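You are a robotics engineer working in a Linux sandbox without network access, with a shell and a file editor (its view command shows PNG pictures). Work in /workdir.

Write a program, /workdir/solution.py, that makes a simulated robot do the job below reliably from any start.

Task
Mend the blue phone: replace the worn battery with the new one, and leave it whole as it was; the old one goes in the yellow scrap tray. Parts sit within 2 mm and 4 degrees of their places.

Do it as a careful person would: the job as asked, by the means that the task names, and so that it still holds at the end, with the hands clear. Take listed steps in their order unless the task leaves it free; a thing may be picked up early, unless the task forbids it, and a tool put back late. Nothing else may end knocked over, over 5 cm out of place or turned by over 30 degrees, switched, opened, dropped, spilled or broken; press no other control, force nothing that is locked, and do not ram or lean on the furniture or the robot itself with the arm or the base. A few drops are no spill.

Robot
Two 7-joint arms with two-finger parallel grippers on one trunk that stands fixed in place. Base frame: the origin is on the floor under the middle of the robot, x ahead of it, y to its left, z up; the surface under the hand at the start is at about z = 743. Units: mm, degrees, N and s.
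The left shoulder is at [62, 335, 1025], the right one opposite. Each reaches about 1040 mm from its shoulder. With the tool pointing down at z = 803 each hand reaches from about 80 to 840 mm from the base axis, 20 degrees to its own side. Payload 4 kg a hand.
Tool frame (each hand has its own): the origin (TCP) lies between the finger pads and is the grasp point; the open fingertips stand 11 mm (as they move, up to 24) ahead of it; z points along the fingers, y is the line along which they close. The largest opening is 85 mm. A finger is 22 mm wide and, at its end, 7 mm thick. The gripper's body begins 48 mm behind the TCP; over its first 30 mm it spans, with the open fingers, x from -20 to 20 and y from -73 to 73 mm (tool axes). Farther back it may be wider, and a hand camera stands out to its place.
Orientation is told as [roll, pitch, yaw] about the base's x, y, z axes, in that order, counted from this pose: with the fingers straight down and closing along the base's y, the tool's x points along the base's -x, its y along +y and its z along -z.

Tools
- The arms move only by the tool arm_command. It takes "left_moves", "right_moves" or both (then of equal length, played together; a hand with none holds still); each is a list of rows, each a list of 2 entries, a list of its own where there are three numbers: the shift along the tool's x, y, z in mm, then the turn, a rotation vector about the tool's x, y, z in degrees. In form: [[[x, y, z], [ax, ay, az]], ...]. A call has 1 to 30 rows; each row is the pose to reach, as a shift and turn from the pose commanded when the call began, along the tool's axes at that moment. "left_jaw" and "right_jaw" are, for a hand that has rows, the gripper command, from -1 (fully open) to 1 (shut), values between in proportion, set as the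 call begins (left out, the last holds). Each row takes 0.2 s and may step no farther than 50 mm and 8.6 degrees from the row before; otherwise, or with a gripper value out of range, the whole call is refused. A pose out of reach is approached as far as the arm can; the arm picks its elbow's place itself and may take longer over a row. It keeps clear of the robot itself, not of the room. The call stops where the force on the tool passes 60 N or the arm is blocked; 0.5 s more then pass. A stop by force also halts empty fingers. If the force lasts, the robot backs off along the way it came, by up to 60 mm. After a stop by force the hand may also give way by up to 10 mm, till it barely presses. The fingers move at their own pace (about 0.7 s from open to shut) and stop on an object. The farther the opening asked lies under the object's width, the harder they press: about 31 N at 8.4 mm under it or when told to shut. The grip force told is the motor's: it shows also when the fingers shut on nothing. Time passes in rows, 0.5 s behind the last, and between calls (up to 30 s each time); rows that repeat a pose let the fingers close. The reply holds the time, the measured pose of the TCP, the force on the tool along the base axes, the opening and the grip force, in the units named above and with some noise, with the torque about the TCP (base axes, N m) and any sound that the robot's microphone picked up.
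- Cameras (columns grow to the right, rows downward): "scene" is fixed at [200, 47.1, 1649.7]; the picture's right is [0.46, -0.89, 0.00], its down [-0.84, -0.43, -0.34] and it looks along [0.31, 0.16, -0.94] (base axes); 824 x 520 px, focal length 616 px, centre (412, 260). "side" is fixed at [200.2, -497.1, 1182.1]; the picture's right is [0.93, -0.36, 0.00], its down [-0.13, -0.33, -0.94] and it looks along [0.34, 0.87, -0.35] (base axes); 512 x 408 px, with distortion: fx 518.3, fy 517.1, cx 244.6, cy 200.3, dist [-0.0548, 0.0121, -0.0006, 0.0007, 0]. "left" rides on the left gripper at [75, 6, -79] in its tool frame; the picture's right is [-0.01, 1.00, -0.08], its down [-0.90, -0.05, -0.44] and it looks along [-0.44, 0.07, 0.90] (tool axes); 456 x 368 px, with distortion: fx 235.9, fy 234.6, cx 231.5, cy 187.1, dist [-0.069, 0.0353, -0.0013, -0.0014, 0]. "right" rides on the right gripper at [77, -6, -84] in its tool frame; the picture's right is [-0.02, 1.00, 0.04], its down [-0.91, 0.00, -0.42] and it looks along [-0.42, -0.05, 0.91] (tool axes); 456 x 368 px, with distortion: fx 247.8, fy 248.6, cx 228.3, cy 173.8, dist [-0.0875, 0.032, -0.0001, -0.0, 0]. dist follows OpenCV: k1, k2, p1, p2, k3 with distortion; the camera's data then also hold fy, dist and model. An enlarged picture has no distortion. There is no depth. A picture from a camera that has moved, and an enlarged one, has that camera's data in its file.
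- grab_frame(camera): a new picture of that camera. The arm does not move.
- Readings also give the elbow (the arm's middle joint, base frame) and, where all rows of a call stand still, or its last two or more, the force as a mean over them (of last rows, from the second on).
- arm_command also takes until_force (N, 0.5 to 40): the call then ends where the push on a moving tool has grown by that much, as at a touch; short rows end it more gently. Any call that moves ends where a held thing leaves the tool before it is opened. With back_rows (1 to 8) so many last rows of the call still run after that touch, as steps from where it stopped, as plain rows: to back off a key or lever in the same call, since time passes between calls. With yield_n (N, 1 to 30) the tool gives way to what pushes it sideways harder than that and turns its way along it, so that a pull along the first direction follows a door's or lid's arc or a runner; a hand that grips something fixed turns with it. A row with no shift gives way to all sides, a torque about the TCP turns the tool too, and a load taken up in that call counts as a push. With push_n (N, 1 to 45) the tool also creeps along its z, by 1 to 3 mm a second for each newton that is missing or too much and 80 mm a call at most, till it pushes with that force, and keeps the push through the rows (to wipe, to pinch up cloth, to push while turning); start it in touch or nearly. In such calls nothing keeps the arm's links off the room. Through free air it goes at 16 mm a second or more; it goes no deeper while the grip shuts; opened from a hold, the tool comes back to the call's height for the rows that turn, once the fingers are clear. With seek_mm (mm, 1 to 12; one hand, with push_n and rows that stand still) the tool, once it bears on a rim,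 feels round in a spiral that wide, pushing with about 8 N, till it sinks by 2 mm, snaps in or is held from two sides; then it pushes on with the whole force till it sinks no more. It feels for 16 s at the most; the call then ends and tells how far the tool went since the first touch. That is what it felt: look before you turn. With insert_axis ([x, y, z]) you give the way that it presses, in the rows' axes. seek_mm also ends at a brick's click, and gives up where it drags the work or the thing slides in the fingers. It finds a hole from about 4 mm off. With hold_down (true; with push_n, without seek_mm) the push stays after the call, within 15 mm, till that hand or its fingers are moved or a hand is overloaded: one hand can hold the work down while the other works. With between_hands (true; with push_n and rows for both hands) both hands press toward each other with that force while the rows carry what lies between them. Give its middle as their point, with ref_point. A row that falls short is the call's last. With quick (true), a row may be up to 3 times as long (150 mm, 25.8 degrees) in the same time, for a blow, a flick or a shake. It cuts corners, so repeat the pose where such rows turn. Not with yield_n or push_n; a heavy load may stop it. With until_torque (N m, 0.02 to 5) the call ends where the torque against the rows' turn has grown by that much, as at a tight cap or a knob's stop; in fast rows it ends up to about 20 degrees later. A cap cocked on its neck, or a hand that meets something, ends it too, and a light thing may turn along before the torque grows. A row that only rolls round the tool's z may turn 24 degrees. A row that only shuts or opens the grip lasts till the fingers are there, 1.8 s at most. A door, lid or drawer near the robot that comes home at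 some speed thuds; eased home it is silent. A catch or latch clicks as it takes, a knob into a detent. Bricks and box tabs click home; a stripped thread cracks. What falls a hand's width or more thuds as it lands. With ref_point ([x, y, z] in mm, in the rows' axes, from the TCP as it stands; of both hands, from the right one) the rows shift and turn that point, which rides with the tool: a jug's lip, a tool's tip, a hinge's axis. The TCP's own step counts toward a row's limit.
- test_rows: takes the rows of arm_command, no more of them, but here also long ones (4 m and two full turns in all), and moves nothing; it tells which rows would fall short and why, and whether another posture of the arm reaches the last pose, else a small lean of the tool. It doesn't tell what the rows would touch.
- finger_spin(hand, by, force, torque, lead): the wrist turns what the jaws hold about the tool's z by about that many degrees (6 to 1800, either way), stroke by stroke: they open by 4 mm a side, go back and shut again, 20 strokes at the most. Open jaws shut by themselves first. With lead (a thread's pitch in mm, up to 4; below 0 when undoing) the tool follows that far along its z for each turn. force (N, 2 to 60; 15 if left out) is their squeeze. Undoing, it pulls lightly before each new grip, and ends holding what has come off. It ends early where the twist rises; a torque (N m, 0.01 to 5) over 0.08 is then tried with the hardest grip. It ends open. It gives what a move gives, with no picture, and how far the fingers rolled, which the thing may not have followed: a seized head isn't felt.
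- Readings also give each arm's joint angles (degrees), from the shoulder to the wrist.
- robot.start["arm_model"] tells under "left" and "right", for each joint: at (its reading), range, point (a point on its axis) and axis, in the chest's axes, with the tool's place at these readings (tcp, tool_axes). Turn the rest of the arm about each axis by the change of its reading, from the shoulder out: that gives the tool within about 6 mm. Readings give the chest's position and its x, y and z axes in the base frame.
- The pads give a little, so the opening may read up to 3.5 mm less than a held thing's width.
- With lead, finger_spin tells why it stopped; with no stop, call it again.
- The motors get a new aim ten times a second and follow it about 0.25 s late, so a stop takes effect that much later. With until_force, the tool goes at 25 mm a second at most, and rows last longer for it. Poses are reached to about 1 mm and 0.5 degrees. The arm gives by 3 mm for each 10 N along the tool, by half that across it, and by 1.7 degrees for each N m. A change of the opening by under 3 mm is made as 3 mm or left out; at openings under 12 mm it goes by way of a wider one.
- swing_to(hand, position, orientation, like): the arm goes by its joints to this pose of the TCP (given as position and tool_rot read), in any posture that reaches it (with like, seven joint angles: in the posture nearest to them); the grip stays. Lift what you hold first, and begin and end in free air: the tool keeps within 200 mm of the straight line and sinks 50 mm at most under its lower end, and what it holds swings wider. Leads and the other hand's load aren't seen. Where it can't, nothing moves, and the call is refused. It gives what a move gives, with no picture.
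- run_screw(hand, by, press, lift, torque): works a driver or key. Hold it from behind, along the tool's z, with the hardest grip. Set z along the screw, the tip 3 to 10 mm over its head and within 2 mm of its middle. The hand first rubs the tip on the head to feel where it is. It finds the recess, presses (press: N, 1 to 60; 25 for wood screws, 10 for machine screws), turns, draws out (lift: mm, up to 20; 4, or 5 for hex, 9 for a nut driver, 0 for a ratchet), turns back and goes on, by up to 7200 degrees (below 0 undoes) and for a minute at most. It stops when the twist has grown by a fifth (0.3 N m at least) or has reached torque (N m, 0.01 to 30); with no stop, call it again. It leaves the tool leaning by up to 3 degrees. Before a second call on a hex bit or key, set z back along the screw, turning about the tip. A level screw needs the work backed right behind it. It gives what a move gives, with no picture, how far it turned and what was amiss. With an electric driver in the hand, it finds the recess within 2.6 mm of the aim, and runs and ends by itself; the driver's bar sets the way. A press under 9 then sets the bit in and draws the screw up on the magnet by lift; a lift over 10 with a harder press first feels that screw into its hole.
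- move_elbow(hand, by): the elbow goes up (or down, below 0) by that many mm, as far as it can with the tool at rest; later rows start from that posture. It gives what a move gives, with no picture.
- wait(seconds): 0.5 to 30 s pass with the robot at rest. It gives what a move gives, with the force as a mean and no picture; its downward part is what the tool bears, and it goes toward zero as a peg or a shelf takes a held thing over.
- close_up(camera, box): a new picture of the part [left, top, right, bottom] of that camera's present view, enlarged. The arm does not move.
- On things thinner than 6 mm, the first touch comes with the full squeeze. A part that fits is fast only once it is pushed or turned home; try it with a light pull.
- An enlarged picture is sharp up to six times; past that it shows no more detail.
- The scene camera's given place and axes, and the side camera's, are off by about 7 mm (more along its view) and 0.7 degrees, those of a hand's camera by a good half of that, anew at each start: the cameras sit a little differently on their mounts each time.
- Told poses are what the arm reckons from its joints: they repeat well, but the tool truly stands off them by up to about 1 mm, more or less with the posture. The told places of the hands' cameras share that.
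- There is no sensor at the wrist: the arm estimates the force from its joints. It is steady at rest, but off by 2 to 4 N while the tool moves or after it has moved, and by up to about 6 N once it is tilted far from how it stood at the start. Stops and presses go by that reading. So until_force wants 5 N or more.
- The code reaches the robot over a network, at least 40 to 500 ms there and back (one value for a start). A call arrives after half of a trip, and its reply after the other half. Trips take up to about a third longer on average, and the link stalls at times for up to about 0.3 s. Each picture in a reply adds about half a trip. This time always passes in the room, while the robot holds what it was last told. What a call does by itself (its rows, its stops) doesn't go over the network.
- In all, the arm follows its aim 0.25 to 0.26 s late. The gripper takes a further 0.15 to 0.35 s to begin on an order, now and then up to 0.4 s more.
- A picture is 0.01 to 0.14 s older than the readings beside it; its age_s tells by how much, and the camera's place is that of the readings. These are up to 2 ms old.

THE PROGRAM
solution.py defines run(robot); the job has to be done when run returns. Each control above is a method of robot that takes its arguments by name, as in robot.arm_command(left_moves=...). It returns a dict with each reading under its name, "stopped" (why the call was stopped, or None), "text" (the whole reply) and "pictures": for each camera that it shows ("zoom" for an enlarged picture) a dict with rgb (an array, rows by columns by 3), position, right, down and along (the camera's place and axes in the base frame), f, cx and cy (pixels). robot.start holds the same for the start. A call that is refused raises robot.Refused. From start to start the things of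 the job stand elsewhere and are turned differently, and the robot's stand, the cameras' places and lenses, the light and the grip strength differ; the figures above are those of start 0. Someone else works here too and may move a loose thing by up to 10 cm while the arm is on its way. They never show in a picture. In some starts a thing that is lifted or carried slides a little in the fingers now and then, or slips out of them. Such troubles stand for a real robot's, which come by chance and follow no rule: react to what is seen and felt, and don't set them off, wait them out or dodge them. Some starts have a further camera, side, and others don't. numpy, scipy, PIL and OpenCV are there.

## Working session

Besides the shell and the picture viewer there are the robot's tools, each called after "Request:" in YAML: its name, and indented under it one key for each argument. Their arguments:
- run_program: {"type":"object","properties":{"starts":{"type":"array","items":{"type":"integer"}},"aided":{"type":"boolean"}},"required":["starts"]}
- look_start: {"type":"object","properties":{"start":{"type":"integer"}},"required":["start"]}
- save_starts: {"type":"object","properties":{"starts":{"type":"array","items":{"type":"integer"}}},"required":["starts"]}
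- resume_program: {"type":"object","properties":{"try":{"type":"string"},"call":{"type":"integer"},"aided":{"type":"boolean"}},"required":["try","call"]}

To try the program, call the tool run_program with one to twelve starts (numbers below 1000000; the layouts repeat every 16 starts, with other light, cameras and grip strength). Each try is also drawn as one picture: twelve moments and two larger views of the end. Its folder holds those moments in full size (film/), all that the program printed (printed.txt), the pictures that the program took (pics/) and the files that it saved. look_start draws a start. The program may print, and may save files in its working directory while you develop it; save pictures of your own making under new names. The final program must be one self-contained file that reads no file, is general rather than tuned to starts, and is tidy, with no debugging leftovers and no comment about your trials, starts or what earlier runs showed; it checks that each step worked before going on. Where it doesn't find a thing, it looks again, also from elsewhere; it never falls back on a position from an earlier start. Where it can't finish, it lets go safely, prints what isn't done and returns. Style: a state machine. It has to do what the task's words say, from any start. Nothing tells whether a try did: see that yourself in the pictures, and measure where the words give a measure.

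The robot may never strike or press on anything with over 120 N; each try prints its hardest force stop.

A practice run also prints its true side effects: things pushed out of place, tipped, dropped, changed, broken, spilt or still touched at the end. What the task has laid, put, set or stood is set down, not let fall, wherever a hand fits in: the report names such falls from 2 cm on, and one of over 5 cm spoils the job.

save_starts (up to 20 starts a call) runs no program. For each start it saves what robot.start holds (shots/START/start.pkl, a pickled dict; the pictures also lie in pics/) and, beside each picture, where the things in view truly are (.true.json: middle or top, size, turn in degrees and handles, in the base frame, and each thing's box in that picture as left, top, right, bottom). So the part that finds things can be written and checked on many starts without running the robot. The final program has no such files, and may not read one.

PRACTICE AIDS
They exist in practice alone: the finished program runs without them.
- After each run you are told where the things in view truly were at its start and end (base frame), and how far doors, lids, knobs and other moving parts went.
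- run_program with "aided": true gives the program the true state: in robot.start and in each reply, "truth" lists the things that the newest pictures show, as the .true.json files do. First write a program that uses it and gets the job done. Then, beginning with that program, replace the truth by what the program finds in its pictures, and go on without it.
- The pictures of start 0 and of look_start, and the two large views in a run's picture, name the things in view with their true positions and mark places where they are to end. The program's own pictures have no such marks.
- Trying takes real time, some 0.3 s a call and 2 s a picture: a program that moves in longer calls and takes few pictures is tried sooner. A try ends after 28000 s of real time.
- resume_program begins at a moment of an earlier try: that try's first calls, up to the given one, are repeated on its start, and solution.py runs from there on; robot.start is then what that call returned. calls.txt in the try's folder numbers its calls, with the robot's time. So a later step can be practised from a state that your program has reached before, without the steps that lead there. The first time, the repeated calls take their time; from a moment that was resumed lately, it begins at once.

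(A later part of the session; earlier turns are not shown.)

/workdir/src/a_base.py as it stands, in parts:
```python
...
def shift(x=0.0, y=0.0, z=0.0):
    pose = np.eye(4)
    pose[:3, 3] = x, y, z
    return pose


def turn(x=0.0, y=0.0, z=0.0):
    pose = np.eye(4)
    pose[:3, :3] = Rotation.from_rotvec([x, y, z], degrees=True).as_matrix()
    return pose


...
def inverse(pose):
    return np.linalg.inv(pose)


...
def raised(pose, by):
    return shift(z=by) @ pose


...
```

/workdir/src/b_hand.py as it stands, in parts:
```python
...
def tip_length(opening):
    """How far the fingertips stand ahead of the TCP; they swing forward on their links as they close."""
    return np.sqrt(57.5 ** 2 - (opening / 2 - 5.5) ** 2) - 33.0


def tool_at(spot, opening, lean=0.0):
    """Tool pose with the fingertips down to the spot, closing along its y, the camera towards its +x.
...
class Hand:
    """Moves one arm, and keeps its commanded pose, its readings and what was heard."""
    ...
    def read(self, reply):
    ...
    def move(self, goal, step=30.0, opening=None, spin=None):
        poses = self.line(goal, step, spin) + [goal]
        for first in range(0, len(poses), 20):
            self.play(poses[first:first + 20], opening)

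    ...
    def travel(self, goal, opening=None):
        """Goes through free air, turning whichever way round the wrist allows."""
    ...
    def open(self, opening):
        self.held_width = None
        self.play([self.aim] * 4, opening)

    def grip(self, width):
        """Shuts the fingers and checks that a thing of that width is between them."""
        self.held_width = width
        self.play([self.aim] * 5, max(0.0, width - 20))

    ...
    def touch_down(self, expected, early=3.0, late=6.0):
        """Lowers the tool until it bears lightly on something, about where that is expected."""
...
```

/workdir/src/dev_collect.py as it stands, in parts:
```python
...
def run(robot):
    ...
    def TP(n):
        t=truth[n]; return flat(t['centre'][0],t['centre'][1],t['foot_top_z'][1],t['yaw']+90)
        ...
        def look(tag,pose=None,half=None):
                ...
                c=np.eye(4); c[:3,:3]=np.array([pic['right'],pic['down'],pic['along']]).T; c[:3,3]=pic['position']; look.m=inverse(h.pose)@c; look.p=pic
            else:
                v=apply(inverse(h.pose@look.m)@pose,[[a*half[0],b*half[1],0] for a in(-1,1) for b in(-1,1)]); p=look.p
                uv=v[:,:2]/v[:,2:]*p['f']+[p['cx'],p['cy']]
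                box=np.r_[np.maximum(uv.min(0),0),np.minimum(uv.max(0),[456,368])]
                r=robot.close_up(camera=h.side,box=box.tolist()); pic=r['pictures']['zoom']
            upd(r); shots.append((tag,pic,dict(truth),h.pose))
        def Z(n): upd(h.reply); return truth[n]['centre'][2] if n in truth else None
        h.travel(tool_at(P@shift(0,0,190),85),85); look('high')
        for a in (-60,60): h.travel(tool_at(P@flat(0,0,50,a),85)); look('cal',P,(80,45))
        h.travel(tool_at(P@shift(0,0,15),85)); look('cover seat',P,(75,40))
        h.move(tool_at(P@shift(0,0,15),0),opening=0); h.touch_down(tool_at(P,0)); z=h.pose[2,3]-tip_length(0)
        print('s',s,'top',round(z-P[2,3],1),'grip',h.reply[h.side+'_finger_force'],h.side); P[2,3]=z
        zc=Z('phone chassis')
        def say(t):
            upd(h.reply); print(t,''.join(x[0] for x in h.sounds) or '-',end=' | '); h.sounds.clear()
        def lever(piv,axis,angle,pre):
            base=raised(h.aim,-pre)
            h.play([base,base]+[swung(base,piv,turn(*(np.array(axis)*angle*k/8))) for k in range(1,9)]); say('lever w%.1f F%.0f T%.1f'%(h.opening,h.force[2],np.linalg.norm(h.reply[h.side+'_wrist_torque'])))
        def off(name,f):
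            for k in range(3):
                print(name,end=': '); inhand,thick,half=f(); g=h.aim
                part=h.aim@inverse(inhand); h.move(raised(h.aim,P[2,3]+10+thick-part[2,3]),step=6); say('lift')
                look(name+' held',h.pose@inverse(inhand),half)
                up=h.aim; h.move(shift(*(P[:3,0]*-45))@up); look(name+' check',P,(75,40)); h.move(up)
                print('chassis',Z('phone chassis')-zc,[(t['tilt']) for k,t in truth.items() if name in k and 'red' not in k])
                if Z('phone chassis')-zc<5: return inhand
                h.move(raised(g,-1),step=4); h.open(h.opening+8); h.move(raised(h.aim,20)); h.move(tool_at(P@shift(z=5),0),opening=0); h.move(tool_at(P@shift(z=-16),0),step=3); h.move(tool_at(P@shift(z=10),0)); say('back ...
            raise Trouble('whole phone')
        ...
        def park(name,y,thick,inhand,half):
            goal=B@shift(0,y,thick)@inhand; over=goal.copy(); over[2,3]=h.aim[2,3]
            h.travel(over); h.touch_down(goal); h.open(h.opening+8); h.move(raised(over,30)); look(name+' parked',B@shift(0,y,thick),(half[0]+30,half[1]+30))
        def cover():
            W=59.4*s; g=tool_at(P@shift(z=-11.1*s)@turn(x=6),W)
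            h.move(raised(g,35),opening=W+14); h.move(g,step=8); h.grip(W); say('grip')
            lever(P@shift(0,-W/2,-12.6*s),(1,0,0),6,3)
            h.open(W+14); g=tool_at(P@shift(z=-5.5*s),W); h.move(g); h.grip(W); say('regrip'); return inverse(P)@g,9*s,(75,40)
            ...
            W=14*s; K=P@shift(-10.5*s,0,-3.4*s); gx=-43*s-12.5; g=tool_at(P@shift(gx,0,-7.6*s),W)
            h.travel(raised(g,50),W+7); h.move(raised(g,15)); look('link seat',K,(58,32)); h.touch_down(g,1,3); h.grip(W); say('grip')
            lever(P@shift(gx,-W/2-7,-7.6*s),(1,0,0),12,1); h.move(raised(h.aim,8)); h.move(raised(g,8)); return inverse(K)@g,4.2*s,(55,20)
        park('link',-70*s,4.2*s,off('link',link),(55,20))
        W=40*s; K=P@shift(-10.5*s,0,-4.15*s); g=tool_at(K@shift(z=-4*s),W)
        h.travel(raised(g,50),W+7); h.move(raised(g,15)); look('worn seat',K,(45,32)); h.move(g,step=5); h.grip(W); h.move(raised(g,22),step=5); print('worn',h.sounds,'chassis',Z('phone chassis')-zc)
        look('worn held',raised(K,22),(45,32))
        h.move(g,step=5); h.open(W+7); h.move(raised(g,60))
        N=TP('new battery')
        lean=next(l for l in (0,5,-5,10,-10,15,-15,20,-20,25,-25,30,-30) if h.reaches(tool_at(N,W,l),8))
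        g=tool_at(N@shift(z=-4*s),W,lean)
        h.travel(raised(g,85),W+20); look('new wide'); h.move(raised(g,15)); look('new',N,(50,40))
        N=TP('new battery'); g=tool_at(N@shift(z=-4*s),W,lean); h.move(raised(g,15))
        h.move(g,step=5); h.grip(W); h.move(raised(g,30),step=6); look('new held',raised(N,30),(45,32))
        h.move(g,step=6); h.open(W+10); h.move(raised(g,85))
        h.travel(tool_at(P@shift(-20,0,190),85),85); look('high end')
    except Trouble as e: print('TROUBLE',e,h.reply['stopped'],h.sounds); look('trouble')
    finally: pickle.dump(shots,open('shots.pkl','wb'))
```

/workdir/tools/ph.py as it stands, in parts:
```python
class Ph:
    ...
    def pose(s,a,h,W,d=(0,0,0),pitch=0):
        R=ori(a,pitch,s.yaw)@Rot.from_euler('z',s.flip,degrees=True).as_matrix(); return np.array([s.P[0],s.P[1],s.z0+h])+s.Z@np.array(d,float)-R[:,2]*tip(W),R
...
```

View /workdir/v/a.png

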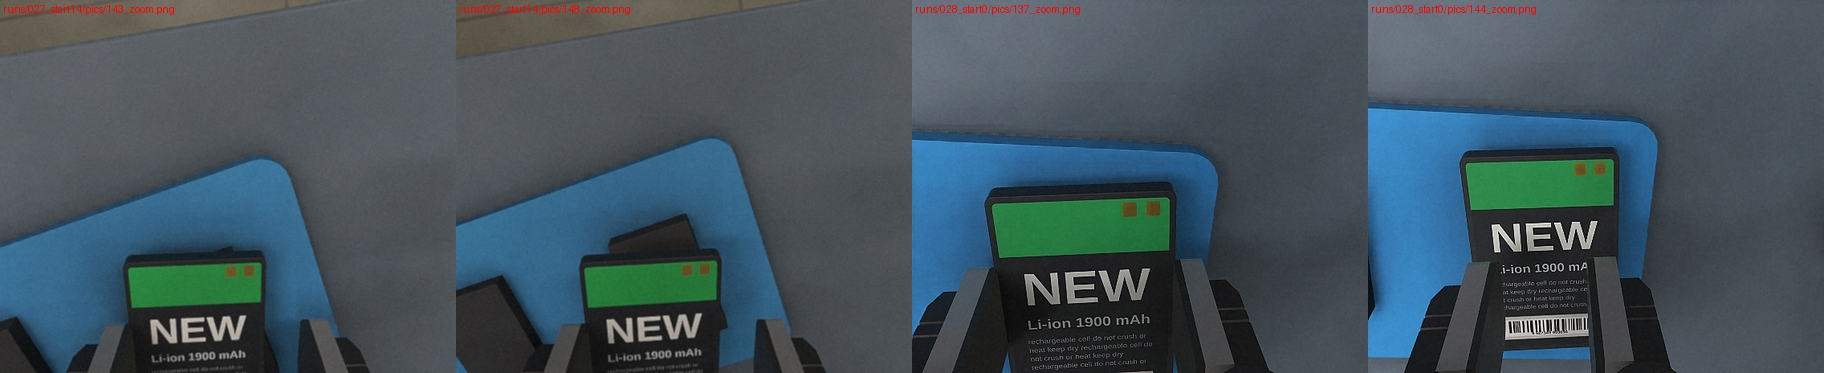

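```bash
cd /workdir && cat > src/dev_x.py <<'EOF'
np.set_printoptions(precision=1,suppress=True,linewidth=170)
def run(robot):
    h=Hand(robot,'left')
    def log(tag):
        print(tag,h.reply['t'],h.pose[:3,3],h.force[2],h.opening,h.reply['stopped'] or '',h.sounds or '',[(t['centre'],t['yaw'],t['tilt']) for t in h.reply['truth'] if t['name']=='new battery'])
    log('start'); g=h.aim
    def test(tag,f):
        f(); log(tag); h.move(raised(g,8)); log('  up'); h.move(g); h.grip(37); h.move(raised(g,15)); h.move(g)
    test('open10',lambda:h.open(47))
    test('open10 again',lambda:h.open(47))
    test('open4',lambda:h.open(41))
    test('open25',lambda:h.open(62))
    test('wait',lambda:(h.open(47),h.read(robot.wait(seconds=8))))
    test('pressed',lambda:(h.move(raised(g,-4)),h.open(47)))
    h.open(47); h.move(raised(g,8))
    for k in range(5): h.read(robot.wait(seconds=3)); log('hang')
EOF
cat src/a_base.py src/b_hand.py src/dev_x.py > solution.py
```

```text
(no output)
```

Request:
resume_program:
  try: "026_start14"
  call: 115
  aided: true

```text
start 14: the program crashed; ended at 168 s after 11 calls; force stops 0; side effects: bs battery is still touched; picture: runs/029_start14/film.png
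truly, at the start (base frame, mm): new battery middle [547.0, 208.0, 762.0], turned 93.0 degrees; phone chassis middle [698.0, 283.0, 774.0], turned -78.0 degrees; blue back cover middle [698.0, 283.0, 777.0], turned -78.0 degrees; scrap top [769.0, 155.0, 751.0], turned -95.0 degrees; small battery board middle [558.0, 173.0, 753.0], turned -68.0 degrees; blue parts board middle [626.0, 511.0, 750.0], turned -112.0 degrees
truly, at the end (base frame, mm): new battery middle [546.0, 190.0, 762.0], turned 86.0 degrees; phone chassis middle [698.0, 283.0, 774.0], turned -78.0 degrees; amber flex link middle [603.0, 449.0, 755.0], turned -111.0 degrees; black inner frame middle [623.0, 493.0, 756.0], turned -113.0 degrees; blue back cover middle [646.0, 553.0, 757.0], turned -112.0 degrees; worn battery middle [690.0, 276.0, 776.0], turned -79.0 degrees; scrap top [769.0, 155.0, 751.0], turned -95.0 degrees; small battery board middle [558.0, 173.0, 753.0], turned -68.0 degrees; yellow scrap tray middle [769.0, 155.0, 760.0], turned -95.0 degrees; blue parts board middle [626.0, 511.0, 750.0], turned -112.0 degrees; leaflet middle [920.0, 453.0, 882.0], turned -73.0 degrees
start 153.9 [546.6 206.3 784.3] 3.5 37.2   [([547.0, 206.0, 762.0], 93.0, 0)]
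open10 155.5 [546.6 206.3 784.3] 2.7 46.8   [([547.0, 201.0, 762.0], 93.0, 2)]
  up 156.5 [546.5 206.1 792.3] 0.1 46.8   [([547.0, 201.0, 770.0], 93.0, 3)]
open10 again 163.5 [546.7 205.8 784.2] 2.4 47.7   [([547.0, 200.0, 762.0], 93.0, 2)]
  up 164.5 [546.3 206.3 792.4] -1.4 47.7   [([546.0, 201.0, 762.0], 93.0, 0)]
Traceback (most recent call last):
  File "solution.py", line 220, in run
    test('open10 again',lambda:h.open(47))
    ~~~~^^^^^^^^^^^^^^^^^^^^^^^^^^^^^^^^^^
  File "solution.py", line 218, in test
    f(); log(tag); h.move(raised(g,8)); log('  up'); h.move(g); h.grip(37); h.move(raised(g,15)); h.move(g)
                                                                ~~~~~~^^^^
  File "solution.py", line 194, in grip
    self.play([self.aim] * 5, max(0.0, width - 20))
    ~~~~~~~~~^^^^^^^^^^^^^^^^^^^^^^^^^^^^^^^^^^^^^^
  File "solution.py", line 139, in play
    self.check_hold()
    ~~~~~~~~~~~~~~~^^
  File "solution.py", line 116, in check_hold
    raise Lost("the part is not between the fingers")
<run_path>.Lost: the part is not between the fingers
```

```bash
cd /workdir && cat > src/dev_x.py <<'EOF'
np.set_printoptions(precision=1,suppress=True,linewidth=170)
def run(robot):
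    h=Hand(robot,'left'); g=h.aim
    def B(): return np.array(next(t['centre'] for t in h.reply['truth'] if t['name']=='new battery'))
    def test(tag,f):
        b=B(); f(); o=[B()-b]; h.move(raised(g,5)); o.append(B()-b)
        for k in range(10):
            if B()[2]-b[2]<2: break
            h.read(robot.wait(seconds=2))
        print(tag,*o,'hung',2*k)
        h.move(raised(g,15),opening=70); q=g.copy(); q[:2,3]=B()[:2]; h.move(raised(q,15)); h.move(q); h.grip(37); h.move(raised(q,15)); h.move(raised(g,15)); h.move(g)
    for k in range(2):
        test('open10',lambda:h.open(47))
        test('open4',lambda:h.open(41))
        test('wait',lambda:(h.open(41),h.read(robot.wait(seconds=8)),h.open(47)))
        test('pressed',lambda:(h.move(raised(g,-4)),h.open(47)))
        test('soft',lambda:(h.open(36),h.open(47)))
        test('open25',lambda:h.open(58))
EOF
cat src/a_base.py src/b_hand.py src/dev_x.py > solution.py
```

```text
(no output)
```

Request:
resume_program:
  try: "026_start14"
  call: 115
  aided: true

```text
start 14: the program ran to its end; ended at 347 s after 127 calls; force stops 0; side effects: bs battery is still touched; picture: runs/030_start14/film.png
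truly, at the start (base frame, mm): new battery middle [547.0, 208.0, 762.0], turned 93.0 degrees; phone chassis middle [698.0, 283.0, 774.0], turned -78.0 degrees; blue back cover middle [698.0, 283.0, 777.0], turned -78.0 degrees; scrap top [769.0, 155.0, 751.0], turned -95.0 degrees; small battery board middle [558.0, 173.0, 753.0], turned -68.0 degrees; blue parts board middle [626.0, 511.0, 750.0], turned -112.0 degrees
truly, at the end (base frame, mm): new battery middle [546.0, 206.0, 762.0], turned 93.0 degrees; phone chassis middle [698.0, 283.0, 774.0], turned -78.0 degrees; amber flex link middle [603.0, 449.0, 755.0], turned -111.0 degrees; black inner frame middle [623.0, 493.0, 756.0], turned -113.0 degrees; blue back cover middle [646.0, 553.0, 757.0], turned -112.0 degrees; worn battery middle [690.0, 276.0, 776.0], turned -79.0 degrees; scrap top [769.0, 155.0, 751.0], turned -95.0 degrees; small battery board middle [558.0, 173.0, 753.0], turned -68.0 degrees; yellow scrap tray middle [769.0, 155.0, 760.0], turned -95.0 degrees; blue parts board middle [626.0, 511.0, 750.0], turned -112.0 degrees; leaflet middle [920.0, 453.0, 882.0], turned -73.0 degrees
open10 [ 0. -5.  0.] [ 0. -5.  5.] hung 6
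open4 [0. 1. 0.] [0. 1. 0.] hung 0
wait [-1.  2.  0.] [-1.  2.  0.] hung 0
pressed [0. 6. 0.] [0. 6. 3.] hung 12
soft [-1.  6.  0.] [-1.  6.  3.] hung 2
open25 [  0. -12.   0.] [  0. -12.   0.] hung 0
open10 [0. 0. 0.] [0. 0. 0.] hung 0
open4 [0. 0. 0.] [0. 0. 0.] hung 0
wait [-1. -1.  0.] [-1. -1.  0.] hung 0
pressed [0. 5. 0.] [0. 6. 0.] hung 0
soft [0. 6. 0.] [0. 6. 3.] hung 2
open25 [0. 0. 0.] [0. 0. 0.] hung 0
```

```bash
cd /workdir && python3 - <<'EOF'
s=open('src/dev_collect.py').read()
a=s.index("        def cover():"); b=s.index("        N=TP('new battery')\n")
s=s[:a]+'''        def home(z,x=0):
            h.move(tool_at(P@shift(x,0,z+25),0),opening=0); h.touch_down(tool_at(P@shift(x,0,z),0),3); dz=h.pose[2,3]-tip_length(0)-P[2,3]-z
            while dz>0.6 and h.force[2]<44 and 'snap' not in h.sounds: h.move(raised(h.aim,-3),step=3)
            say('dz %.1f F%.0f'%(dz,h.force[2])); h.move(tool_at(P@shift(x,0,z+15),0))
        def peel(W,depth):
            C=59.4*s; g=tool_at(P@shift(0,(W-C)/4,-11.1*s)@turn(x=6),(W+C)/2)
            h.move(raised(g,35),opening=C+14); h.move(g,step=8); h.grip((W+C)/2); say('grip %.1f'%(h.opening-(W+C)/2))
            lever(P@shift(0,-C/2,-12.6*s),(1,0,0),6,3)
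            h.open(C+12); g=tool_at(P@shift(z=-depth*s),W); h.move(g); h.grip(W); say('regrip'); return g
        def cover(): return inverse(P)@peel(59.4*s,5.5),9*s,(75,40)
        park('cover',52*s,9*s,off('cover',cover),(75,40))
        def frame():
            W=55*s; F=P@shift(z=-1.8*s)
            h.travel(tool_at(F@shift(z=40),W),85); h.move(tool_at(F@shift(z=15),85)); look('frame seat',F,(75,40)); home(-1.8*s)
            return inverse(F)@peel(W,6.5),7.2*s,(75,40)
        park('frame',-20*s,7.2*s,off('frame',frame),(75,40))
        def link():
            W=14*s; K=P@shift(-10.5*s,0,-3.4*s); gx=-43*s-12.5; g=tool_at(P@shift(gx,0,-7.6*s),W)
            h.travel(tool_at(K@shift(z=40),W),85); h.move(tool_at(K@shift(z=15),85)); look('link seat',K,(58,32)); home(-3.4*s); h.move(raised(g,25),opening=W+7); h.touch_down(g,1,3); h.grip(W); say('grip')
            lever(P@shift(gx,-W/2-7,-7.6*s),(1,0,0),12,1); h.move(raised(h.aim,8)); h.move(raised(g,8)); return inverse(K)@g,4.2*s,(55,20)
        park('link',-70*s,4.2*s,off('link',link),(55,20))
        def worn():
            W=40*s; K=P@shift(-10.5*s,0,-4.15*s); g=tool_at(K@shift(z=-5*s),W+6)
            h.travel(raised(g,50),85); h.move(raised(g,15)); look('worn seat',K,(45,32)); home(-4.15*s); h.move(raised(g,25),opening=W+6); h.touch_down(g,1,3); h.grip(W); say('grip %.1f'%(h.opening-W))
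            lever(K@shift(0,-W/2-7,-5*s),(1,0,0),8,1); h.move(raised(h.aim,8)); h.move(raised(g,8)); return inverse(K)@g,5*s,(45,32)
        ih=off('worn',worn); W=40*s
        h.move(raised(P@shift(-10.5*s,0,-4.15*s)@ih,-1),step=5); h.open(W+7); h.move(raised(h.aim,60))
'''+s[b:]
s=s.replace("h.move(tool_at(P@shift(z=5),0),opening=0); h.move(tool_at(P@shift(z=-16),0),step=3); h.move(tool_at(P@shift(z=10),0)); say('back')","say('back')")
s=s.replace("tool_at(P@shift(0,0,190),85)","tool_at(P@shift(-40,0,190),85)").replace("P@shift(-20,0,190)","P@shift(-40,0,190)")
open('src/dev_collect.py','w').write(s)
EOF
cat src/a_base.py src/b_hand.py src/dev_collect.py > solution.py
```

```text
(no output)
```

Request:
run_program:
  starts: [0,6,10,12,13,15,21,19,23,24]
  aided: true

```text
start 0: the program ran to its end; ended at 197 s after 147 calls; force stops 0; side effects: the hand isn't clear of bs worn; picture: runs/031_start0/film.png
truly, at the start (base frame, mm): new battery middle [437.0, 132.0, 758.0], turned 69.0 degrees; phone chassis middle [539.0, 270.0, 772.0], turned -80.0 degrees; blue back cover middle [539.0, 270.0, 775.0], turned -80.0 degrees; scrap top [616.0, 161.0, 747.0], turned -86.0 degrees; blue parts board middle [556.0, 450.0, 746.0], turned -113.0 degrees; small battery board middle [427.0, 98.0, 750.0], turned -116.0 degrees; blue cleaning caddy middle [546.0, -221.0, 765.0], turned -76.0 degrees; white keymat middle [452.0, 712.0, 759.0], turned -56.0 degrees; yellow scrap tray middle [616.0, 161.0, 756.0], turned -86.0 degrees; clear screen lens middle [506.0, 748.0, 757.0], turned -56.0 degrees; silver arrow pad middle [407.0, 771.0, 759.0], turned -56.0 degrees
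truly, at the end (base frame, mm): new battery middle [437.0, 132.0, 758.0], turned 69.0 degrees; phone chassis middle [539.0, 270.0, 772.0], turned -80.0 degrees; amber flex link middle [529.0, 386.0, 751.0], turned -113.0 degrees; black inner frame middle [550.0, 434.0, 753.0], turned -114.0 degrees; blue back cover middle [577.0, 499.0, 754.0], turned -113.0 degrees; worn battery middle [528.0, 279.0, 775.0], turned -80.0 degrees; scrap top [616.0, 161.0, 747.0], turned -86.0 degrees; yellow scrap tray middle [616.0, 161.0, 756.0], turned -86.0 degrees; blue parts board middle [556.0, 450.0, 746.0], turned -113.0 degrees; small battery board middle [427.0, 98.0, 750.0], turned -116.0 degrees; leaflet middle [792.0, 199.0, 866.0], turned -82.0 degrees; blue cleaning caddy middle [546.0, -221.0, 765.0], turned -76.0 degrees
s 1.0 top -0.1 grip 20.8 left
cover: grip 1.1 - | lever w60.5 F3 T0.4 p | regrip - | lift - | chassis 0.0 [0]
frame: dz -0.4 F6 - | grip 0.5 - | lever w57.0 F-2 T0.9 p | regrip ps | lift - | chassis 20.0 [1]
back - | frame: dz 0.8 F10 s | grip -0.2 - | lever w57.0 F-1 T1.1 p | regrip s | lift p | chassis 0.0 [0]
link: dz -0.2 F7 - | grip - | lever w14.0 F7 T0.4 p | lift - | chassis 0.0 [4]
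worn: dz -0.3 F8 - | grip 0.2 - | lever w40.2 F6 T0.3 - | TROUBLE the part is not between the fingers None []

start 6: the program ran to its end; ended at 203 s after 123 calls; force stops 0; side effects: the hand isn't clear of bs inner; picture: runs/031_start6/film.png
truly, at the start (base frame, mm): new battery middle [478.0, 132.0, 759.0], turned -119.0 degrees; phone chassis middle [579.0, 258.0, 771.0], turned -79.0 degrees; blue back cover middle [579.0, 258.0, 775.0], turned -79.0 degrees; scrap top [652.0, 98.0, 749.0], turned -93.0 degrees; blue parts board middle [567.0, 463.0, 748.0], turned -125.0 degrees; small display middle [532.0, 682.0, 759.0], turned -100.0 degrees; clear screen lens middle [466.0, 693.0, 759.0], turned -100.0 degrees; white keymat middle [399.0, 705.0, 761.0], turned -100.0 degrees; small battery board middle [466.0, 97.0, 751.0], turned -106.0 degrees; red front cover middle [508.0, 763.0, 755.0], turned -100.0 degrees; wide parts board middle [478.0, 766.0, 751.0], turned -100.0 degrees; silver arrow pad middle [408.0, 780.0, 761.0], turned -100.0 degrees; leaflet middle [833.0, 223.0, 880.0], turned -81.0 degrees; yellow scrap tray middle [652.0, 98.0, 757.0], turned -93.0 degrees
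truly, at the end (base frame, mm): new battery middle [478.0, 132.0, 759.0], turned -119.0 degrees; phone chassis middle [579.0, 258.0, 773.0], turned -79.0 degrees; black inner frame middle [579.0, 258.0, 775.0], turned -79.0 degrees; blue back cover middle [596.0, 500.0, 755.0], turned -125.0 degrees; scrap top [652.0, 98.0, 749.0], turned -93.0 degrees; yellow scrap tray middle [652.0, 98.0, 757.0], turned -93.0 degrees; small battery board middle [466.0, 97.0, 751.0], turned -106.0 degrees; blue parts board middle [567.0, 463.0, 748.0], turned -125.0 degrees; leaflet middle [833.0, 223.0, 880.0], turned -81.0 degrees
s 0.92 top -0.8 grip 26.9 left
cover: grip 0.9 - | lever w55.1 F4 T0.5 pp | regrip - | lift - | chassis 0.0 [1]
frame: dz 1.1 F7 s | grip 0.7 - | lever w52.9 F8 T0.3 p | regrip - | lift - | chassis 20.0 [1]
back - | frame: dz 1.1 F22 s | grip 0.7 - | lever w52.9 F0 T0.2 p | regrip - | lift - | chassis 20.0 [1]
back - | frame: dz 1.0 F19 s | grip 0.7 - | lever w52.9 F4 T0.2 p | regrip - | lift - | chassis 20.0 [0]
back - | TROUBLE whole phone None []

start 10: the program ran to its end; ended at 104 s after 66 calls; force stops 0; side effects: the hand isn't clear of bs cover; picture: runs/031_start10/film.png
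truly, at the start (base frame, mm): new battery middle [519.0, 7.0, 749.0], turned 69.0 degrees; phone chassis middle [689.0, 27.0, 763.0], turned -95.0 degrees; blue back cover middle [689.0, 27.0, 767.0], turned -95.0 degrees; scrap top [709.0, -118.0, 737.0], turned -84.0 degrees; small battery board middle [517.0, -26.0, 740.0], turned -90.0 degrees; blue parts board middle [672.0, 253.0, 737.0], turned -96.0 degrees; yellow scrap tray middle [709.0, -118.0, 746.0], turned -84.0 degrees; small display middle [658.0, 450.0, 748.0], turned -149.0 degrees; clear screen lens middle [625.0, 505.0, 748.0], turned -149.0 degrees
truly, at the end (base frame, mm): new battery middle [519.0, 7.0, 749.0], turned 69.0 degrees; phone chassis middle [689.0, 30.0, 764.0], turned -95.0 degrees; blue back cover middle [689.0, 30.0, 768.0], turned -95.0 degrees; scrap top [709.0, -118.0, 737.0], turned -84.0 degrees; yellow scrap tray middle [709.0, -118.0, 746.0], turned -84.0 degrees; small battery board middle [517.0, -26.0, 740.0], turned -90.0 degrees; blue parts board middle [672.0, 253.0, 737.0], turned -96.0 degrees; leaflet middle [935.0, 57.0, 873.0], turned -92.0 degrees; blue cleaning caddy middle [557.0, -494.0, 755.0], turned -73.0 degrees; small display middle [658.0, 450.0, 748.0], turned -149.0 degrees
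s 1.016 top -0.0 grip 17.7 left
cover: grip 0.8 p | lever w61.2 F2 T0.4 sp | regrip - | lift - | chassis 20.0 [1]
back - | cover: grip 0.8 - | lever w61.2 F4 T0.4 - | regrip - | lift - | chassis 20.0 [1]
back - | cover: grip 0.8 - | lever w61.2 F4 T0.3 - | regrip - | lift - | chassis 20.0 [0]
back - | TROUBLE whole phone None []

start 12: the program ran to its end; ended at 190 s after 129 calls; force stops 0; side effects: the hand isn't clear of bs inner; picture: runs/031_start12/film.png
truly, at the start (base frame, mm): new battery middle [451.0, -148.0, 760.0], turned -62.0 degrees; phone chassis middle [578.0, -65.0, 774.0], turned -95.0 degrees; blue back cover middle [578.0, -65.0, 778.0], turned -95.0 degrees; scrap top [604.0, -232.0, 748.0], turned -87.0 degrees; blue parts board middle [589.0, 132.0, 747.0], turned -140.0 degrees; blue cleaning caddy middle [476.0, -543.0, 764.0], turned -95.0 degrees; yellow scrap tray middle [604.0, -232.0, 756.0], turned -87.0 degrees; small battery board middle [465.0, -177.0, 751.0], turned -59.0 degrees; white spray bottle middle [615.0, -711.0, 797.0], turned -95.0 degrees; clear screen lens middle [607.0, 378.0, 758.0], turned -99.0 degrees; white keymat middle [541.0, 388.0, 760.0], turned -99.0 degrees; leaflet middle [841.0, -95.0, 867.0], turned -92.0 degrees; small display middle [672.0, 367.0, 758.0], turned -99.0 degrees; leaflet middle [794.0, -679.0, 867.0], turned -92.0 degrees; small wooden rack middle [581.0, -773.0, 781.0], turned -95.0 degrees
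truly, at the end (base frame, mm): new battery middle [451.0, -148.0, 760.0], turned -62.0 degrees; phone chassis middle [578.0, -65.0, 775.0], turned -95.0 degrees; black inner frame middle [578.0, -66.0, 778.0], turned -95.0 degrees; blue back cover middle [554.0, 172.0, 755.0], turned -50.0 degrees; scrap top [604.0, -232.0, 748.0], turned -87.0 degrees; small battery board middle [465.0, -177.0, 751.0], turned -59.0 degrees; yellow scrap tray middle [604.0, -232.0, 756.0], turned -87.0 degrees; blue parts board middle [589.0, 132.0, 747.0], turned -140.0 degrees; leaflet middle [841.0, -95.0, 867.0], turned -92.0 degrees; blue cleaning caddy middle [476.0, -543.0, 764.0], turned -95.0 degrees; white spray bottle middle [615.0, -711.0, 797.0], turned -95.0 degrees; small display middle [672.0, 367.0, 758.0], turned -99.0 degrees; clear screen lens middle [607.0, 378.0, 758.0], turned -99.0 degrees
s 1.04 top -0.5 grip 64.0 left
cover: grip 0.6 - | lever w62.4 F6 T0.3 pp | regrip - | lift - | chassis 1.0 [0]
frame: dz 1.0 F20 s | grip -0.3 - | lever w59.6 F3 T2.0 p | regrip s | lift p | chassis 19.0 [0]
back - | frame: dz 1.3 F20 s | grip -0.3 - | lever w59.2 F2 T0.2 p | regrip - | lift - | chassis 20.0 [0]
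back - | frame: dz 1.2 F20 s | grip -0.3 - | lever w59.6 F1 T1.3 p | regrip s | lift p | chassis 19.0 [0]
back - | TROUBLE whole phone None []

start 13: the program ran to its end; ended at 209 s after 157 calls; force stops 0; side effects: none; picture: runs/031_start13/film.png
truly, at the start (base frame, mm): new battery middle [525.0, -65.0, 765.0], turned 118.0 degrees; phone chassis middle [638.0, 53.0, 779.0], turned -89.0 degrees; blue back cover middle [638.0, 53.0, 782.0], turned -89.0 degrees; scrap top [661.0, -100.0, 753.0], turned -88.0 degrees; blue parts board middle [604.0, 258.0, 752.0], turned -114.0 degrees; small battery board middle [536.0, -97.0, 756.0], turned -79.0 degrees; yellow scrap tray middle [661.0, -100.0, 762.0], turned -88.0 degrees; blue cleaning caddy middle [597.0, -460.0, 769.0], turned -65.0 degrees; white keymat middle [609.0, 500.0, 765.0], turned -37.0 degrees; silver arrow pad middle [546.0, 543.0, 765.0], turned -37.0 degrees; clear screen lens middle [648.0, 550.0, 763.0], turned -37.0 degrees
truly, at the end (base frame, mm): new battery middle [523.0, -62.0, 765.0], turned 117.0 degrees; phone chassis middle [638.0, 53.0, 779.0], turned -89.0 degrees; amber flex link middle [576.0, 193.0, 758.0], turned -114.0 degrees; black inner frame middle [596.0, 243.0, 759.0], turned -112.0 degrees; blue back cover middle [625.0, 305.0, 760.0], turned -114.0 degrees; worn battery middle [628.0, 52.0, 780.0], turned -89.0 degrees; scrap top [661.0, -100.0, 753.0], turned -88.0 degrees; small battery board middle [536.0, -97.0, 756.0], turned -79.0 degrees; yellow scrap tray middle [661.0, -100.0, 762.0], turned -88.0 degrees; blue parts board middle [604.0, 258.0, 752.0], turned -114.0 degrees; leaflet middle [895.0, 17.0, 884.0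], turned -95.0 degrees; blue cleaning caddy middle [597.0, -460.0, 769.0], turned -65.0 degrees; white spray bottle middle [707.0, -592.0, 807.0], turned -84.0 degrees
s 1.008 top -0.6 grip 20.4 left
cover: grip 0.9 - | lever w60.8 F4 T0.1 pp | regrip - | lift - | chassis 1.0 [0]
frame: dz 0.9 F31 s | grip 0.7 - | lever w57.6 F4 T0.5 p | regrip - | lift - | chassis 0.0 [0]
link: dz 0.1 F1 - | grip - | lever w14.4 F2 T0.2 p | lift - | chassis 0.0 [2]
worn: dz 0.1 F2 - | grip 0.5 - | lever w40.8 F3 T0.1 - | lift - | chassis 0.0 [0]

start 15: the program ran to its end; ended at 244 s after 147 calls; force stops 0; side effects: none; picture: runs/031_start15/film.png
truly, at the start (base frame, mm): new battery middle [659.0, 88.0, 750.0], turned -39.0 degrees; phone chassis middle [627.0, 175.0, 764.0], turned -87.0 degrees; blue back cover middle [627.0, 175.0, 767.0], turned -87.0 degrees; scrap top [479.0, 131.0, 739.0], turned -94.0 degrees; blue parts board middle [553.0, 335.0, 739.0], turned -73.0 degrees; white keymat middle [578.0, 589.0, 751.0], turned -75.0 degrees; clear screen lens middle [641.0, 606.0, 750.0], turned -75.0 degrees; yellow scrap tray middle [479.0, 131.0, 748.0], turned -94.0 degrees; silver arrow pad middle [554.0, 664.0, 751.0], turned -75.0 degrees; small display middle [704.0, 623.0, 750.0], turned -75.0 degrees; wide parts board middle [621.0, 681.0, 742.0], turned -75.0 degrees; red front cover middle [648.0, 690.0, 746.0], turned -75.0 degrees; small battery board middle [669.0, 53.0, 742.0], turned -69.0 degrees; green main board middle [628.0, 763.0, 750.0], turned -75.0 degrees
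truly, at the end (base frame, mm): new battery middle [659.0, 88.0, 750.0], turned -39.0 degrees; phone chassis middle [627.0, 175.0, 764.0], turned -87.0 degrees; amber flex link middle [572.0, 271.0, 744.0], turned -73.0 degrees; black inner frame middle [557.0, 319.0, 745.0], turned -74.0 degrees; blue back cover middle [537.0, 385.0, 746.0], turned -73.0 degrees; worn battery middle [617.0, 175.0, 765.0], turned -87.0 degrees; scrap top [479.0, 131.0, 739.0], turned -94.0 degrees; yellow scrap tray middle [479.0, 131.0, 748.0], turned -94.0 degrees; small battery board middle [669.0, 53.0, 742.0], turned -69.0 degrees; blue parts board middle [553.0, 335.0, 739.0], turned -73.0 degrees; leaflet middle [884.0, 165.0, 873.0], turned -89.0 degrees; blue cleaning caddy middle [590.0, -323.0, 757.0], turned -83.0 degrees
s 0.968 top -0.8 grip 24.4 left
cover: grip 0.9 - | lever w58.0 F5 T0.4 p | regrip - | lift p | chassis 1.0 [1]
frame: dz 1.1 F7 s | grip 0.2 - | lever w55.2 F1 T0.4 p | regrip - | lift - | chassis 0.0 [1]
link: dz 0.6 F4 - | grip - | lever w13.6 F1 T0.3 p | lift - | chassis 0.0 [2]
worn: dz 0.3 F3 - | grip 0.5 - | lever w39.2 F2 T0.2 - | lift - | chassis 0.0 [0]

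start 21: the program ran to its end; ended at 104 s after 59 calls; force stops 0; side effects: bs inner is still touched; picture: runs/031_start21/film.png
truly, at the start (base frame, mm): new battery middle [617.0, 18.0, 749.0], turned -94.0 degrees; phone chassis middle [558.0, 120.0, 762.0], turned -91.0 degrees; blue back cover middle [558.0, 120.0, 766.0], turned -91.0 degrees; scrap top [463.0, -33.0, 737.0], turned -82.0 degrees; yellow scrap tray middle [463.0, -33.0, 745.0], turned -82.0 degrees; small battery board middle [612.0, -12.0, 740.0], turned -103.0 degrees; blue parts board middle [488.0, 311.0, 736.0], turned -112.0 degrees; blue cleaning caddy middle [516.0, -371.0, 752.0], turned -78.0 degrees; small display middle [541.0, 546.0, 748.0], turned -121.0 degrees; leaflet middle [815.0, 104.0, 860.0], turned -96.0 degrees; clear screen lens middle [487.0, 579.0, 748.0], turned -121.0 degrees; white spray bottle middle [642.0, -521.0, 789.0], turned -91.0 degrees; white keymat middle [432.0, 612.0, 749.0], turned -121.0 degrees
truly, at the end (base frame, mm): new battery middle [617.0, 18.0, 749.0], turned -94.0 degrees; phone chassis middle [558.0, 120.0, 762.0], turned -91.0 degrees; black inner frame middle [558.0, 110.0, 767.0], turned -91.0 degrees; blue back cover middle [507.0, 360.0, 744.0], turned -112.0 degrees; worn battery middle [548.0, 120.0, 764.0], turned -91.0 degrees; scrap top [463.0, -33.0, 737.0], turned -82.0 degrees; small battery board middle [612.0, -12.0, 740.0], turned -103.0 degrees; yellow scrap tray middle [463.0, -33.0, 745.0], turned -82.0 degrees; blue parts board middle [488.0, 311.0, 736.0], turned -112.0 degrees; leaflet middle [815.0, 104.0, 860.0], turned -96.0 degrees; blue cleaning caddy middle [516.0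, -371.0, 752.0], turned -78.0 degrees; white spray bottle middle [642.0, -521.0, 789.0], turned -91.0 degrees; small wooden rack middle [612.0, -586.0, 771.0], turned -91.0 degrees; yellow dust brush middle [640.0, -653.0, 793.0], turned -91.0 degrees; small display middle [541.0, 546.0, 748.0], turned -121.0 degrees
s 1.008 top 0.6 grip 77.0 left
cover: grip 0.6 - | lever w60.5 F7 T0.4 p | regrip - | lift - | chassis 0.0 [0]
frame: dz -0.2 F4 - | grip -0.4 - | lever w55.7 F4 T0.2 p | TROUBLE the part is not between the fingers None []

start 19: the program ran to its end; ended at 193 s after 146 calls; force stops 0; side effects: none; picture: runs/031_start19/film.png
truly, at the start (base frame, mm): new battery middle [540.0, -77.0, 751.0], turned 110.0 degrees; phone chassis middle [657.0, 61.0, 766.0], turned -82.0 degrees; blue back cover middle [657.0, 61.0, 769.0], turned -82.0 degrees; scrap top [730.0, -50.0, 738.0], turned -66.0 degrees; small battery board middle [543.0, -107.0, 742.0], turned -80.0 degrees; blue parts board middle [608.0, 288.0, 738.0], turned -70.0 degrees; blue cleaning caddy middle [641.0, -429.0, 754.0], turned -82.0 degrees; yellow scrap tray middle [730.0, -50.0, 747.0], turned -66.0 degrees; white keymat middle [536.0, 502.0, 750.0], turned -86.0 degrees; clear screen lens middle [603.0, 507.0, 749.0], turned -86.0 degrees; leaflet middle [874.0, 146.0, 858.0], turned -78.0 degrees
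truly, at the end (base frame, mm): new battery middle [540.0, -77.0, 751.0], turned 110.0 degrees; phone chassis middle [657.0, 61.0, 766.0], turned -82.0 degrees; amber flex link middle [635.0, 218.0, 743.0], turned -70.0 degrees; black inner frame middle [616.0, 267.0, 744.0], turned -70.0 degrees; blue back cover middle [590.0, 340.0, 745.0], turned -70.0 degrees; worn battery middle [647.0, 60.0, 768.0], turned -82.0 degrees; scrap top [730.0, -50.0, 738.0], turned -66.0 degrees; yellow scrap tray middle [730.0, -50.0, 747.0], turned -66.0 degrees; small battery board middle [543.0, -107.0, 742.0], turned -80.0 degrees; leaflet middle [874.0, 146.0, 858.0], turned -78.0 degrees; blue parts board middle [608.0, 288.0, 738.0], turned -70.0 degrees; blue cleaning caddy middle [641.0, -429.0, 754.0], turned -82.0 degrees
s 1.072 top -0.0 grip 26.3 left
cover: grip 1.2 - | lever w64.5 F8 T0.5 p | regrip - | lift - | chassis 0.0 [0]
frame: dz -0.2 F4 - | grip -0.1 - | lever w61.2 F4 T0.4 p | regrip - | lift - | chassis 0.0 [0]
link: dz -0.1 F3 - | grip - | lever w15.2 F3 T0.2 p | lift - | chassis 0.0 [2]
worn: dz 0.0 F5 - | grip 0.7 - | lever w43.1 F5 T0.4 - | lift - | chassis 0.0 [0]

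start 23: the program ran to its end; ended at 244 s after 150 calls; force stops 0; side effects: none; picture: runs/031_start23/film.png
truly, at the start (base frame, mm): new battery middle [512.0, -20.0, 762.0], turned 124.0 degrees; phone chassis middle [654.0, 99.0, 775.0], turned -86.0 degrees; blue back cover middle [654.0, 99.0, 779.0], turned -86.0 degrees; scrap top [700.0, -29.0, 751.0], turned -66.0 degrees; small battery board middle [522.0, -49.0, 754.0], turned -65.0 degrees; blue parts board middle [642.0, 326.0, 751.0], turned -26.0 degrees; white keymat middle [556.0, 551.0, 763.0], turned -78.0 degrees; yellow scrap tray middle [700.0, -29.0, 760.0], turned -66.0 degrees; clear screen lens middle [619.0, 564.0, 762.0], turned -78.0 degrees; blue cleaning caddy middle [622.0, -391.0, 768.0], turned -83.0 degrees
truly, at the end (base frame, mm): new battery middle [512.0, -20.0, 762.0], turned 124.0 degrees; phone chassis middle [654.0, 99.0, 775.0], turned -86.0 degrees; amber flex link middle [612.0, 267.0, 756.0], turned -116.0 degrees; black inner frame middle [634.0, 311.0, 757.0], turned -116.0 degrees; blue back cover middle [663.0, 373.0, 758.0], turned -116.0 degrees; worn battery middle [644.0, 99.0, 777.0], turned -86.0 degrees; scrap top [700.0, -29.0, 751.0], turned -66.0 degrees; yellow scrap tray middle [700.0, -29.0, 760.0], turned -66.0 degrees; small battery board middle [522.0, -49.0, 754.0], turned -65.0 degrees; leaflet middle [901.0, 163.0, 888.0], turned -89.0 degrees; blue parts board middle [642.0, 326.0, 751.0], turned -26.0 degrees; blue cleaning caddy middle [622.0, -391.0, 768.0], turned -83.0 degrees
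s 0.96 top -0.8 grip 84.0 left
cover: grip 1.1 - | lever w57.8 F2 T0.4 pp | regrip - | lift - | chassis 0.0 [0]
frame: dz 1.3 F29 s | grip 0.5 - | lever w54.8 F-2 T2.4 p | regrip s | lift p | chassis 0.0 [0]
link: dz 0.4 F4 - | grip - | lever w13.5 F2 T0.6 p | lift - | chassis 0.0 [1]
worn: dz 0.4 F5 - | grip 0.5 - | lever w38.9 F0 T0.3 - | lift - | chassis 0.0 [0]

start 24: the program ran to its end; ended at 103 s after 67 calls; force stops 0; side effects: the hand isn't clear of bs cover; picture: runs/031_start24/film.png
truly, at the start (base frame, mm): new battery middle [786.0, -45.0, 750.0], turned -120.0 degrees; phone chassis middle [697.0, 68.0, 763.0], turned -78.0 degrees; blue back cover middle [697.0, 68.0, 767.0], turned -78.0 degrees; scrap top [601.0, -116.0, 738.0], turned -46.0 degrees; blue parts board middle [619.0, 241.0, 737.0], turned 60.0 degrees; yellow scrap tray middle [601.0, -116.0, 747.0], turned -46.0 degrees; white keymat middle [635.0, 494.0, 750.0], turned -32.0 degrees; silver arrow pad middle [567.0, 532.0, 750.0], turned -32.0 degrees
truly, at the end (base frame, mm): new battery middle [786.0, -45.0, 750.0], turned -120.0 degrees; phone chassis middle [698.0, 68.0, 765.0], turned -78.0 degrees; blue back cover middle [698.0, 68.0, 768.0], turned -78.0 degrees; scrap top [601.0, -116.0, 738.0], turned -46.0 degrees; small battery board middle [785.0, -78.0, 740.0], turned -96.0 degrees; blue parts board middle [619.0, 241.0, 737.0], turned 60.0 degrees; yellow scrap tray middle [601.0, -116.0, 747.0], turned -46.0 degrees; leaflet middle [927.0, 149.0, 862.0], turned -69.0 degrees; white keymat middle [635.0, 494.0, 750.0], turned -32.0 degrees
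s 1.024 top -1.1 grip 72.5 left
cover: grip 0.8 - | lever w61.2 F6 T0.1 p | regrip - | lift - | chassis 20.0 [0]
back - | cover: grip 0.8 - | lever w61.6 F4 T0.2 - | regrip - | lift - | chassis 21.0 [0]
back - | cover: grip 0.8 - | lever w61.6 F4 T0.2 - | regrip - | lift - | chassis 21.0 [0]
back - | TROUBLE whole phone None []
```

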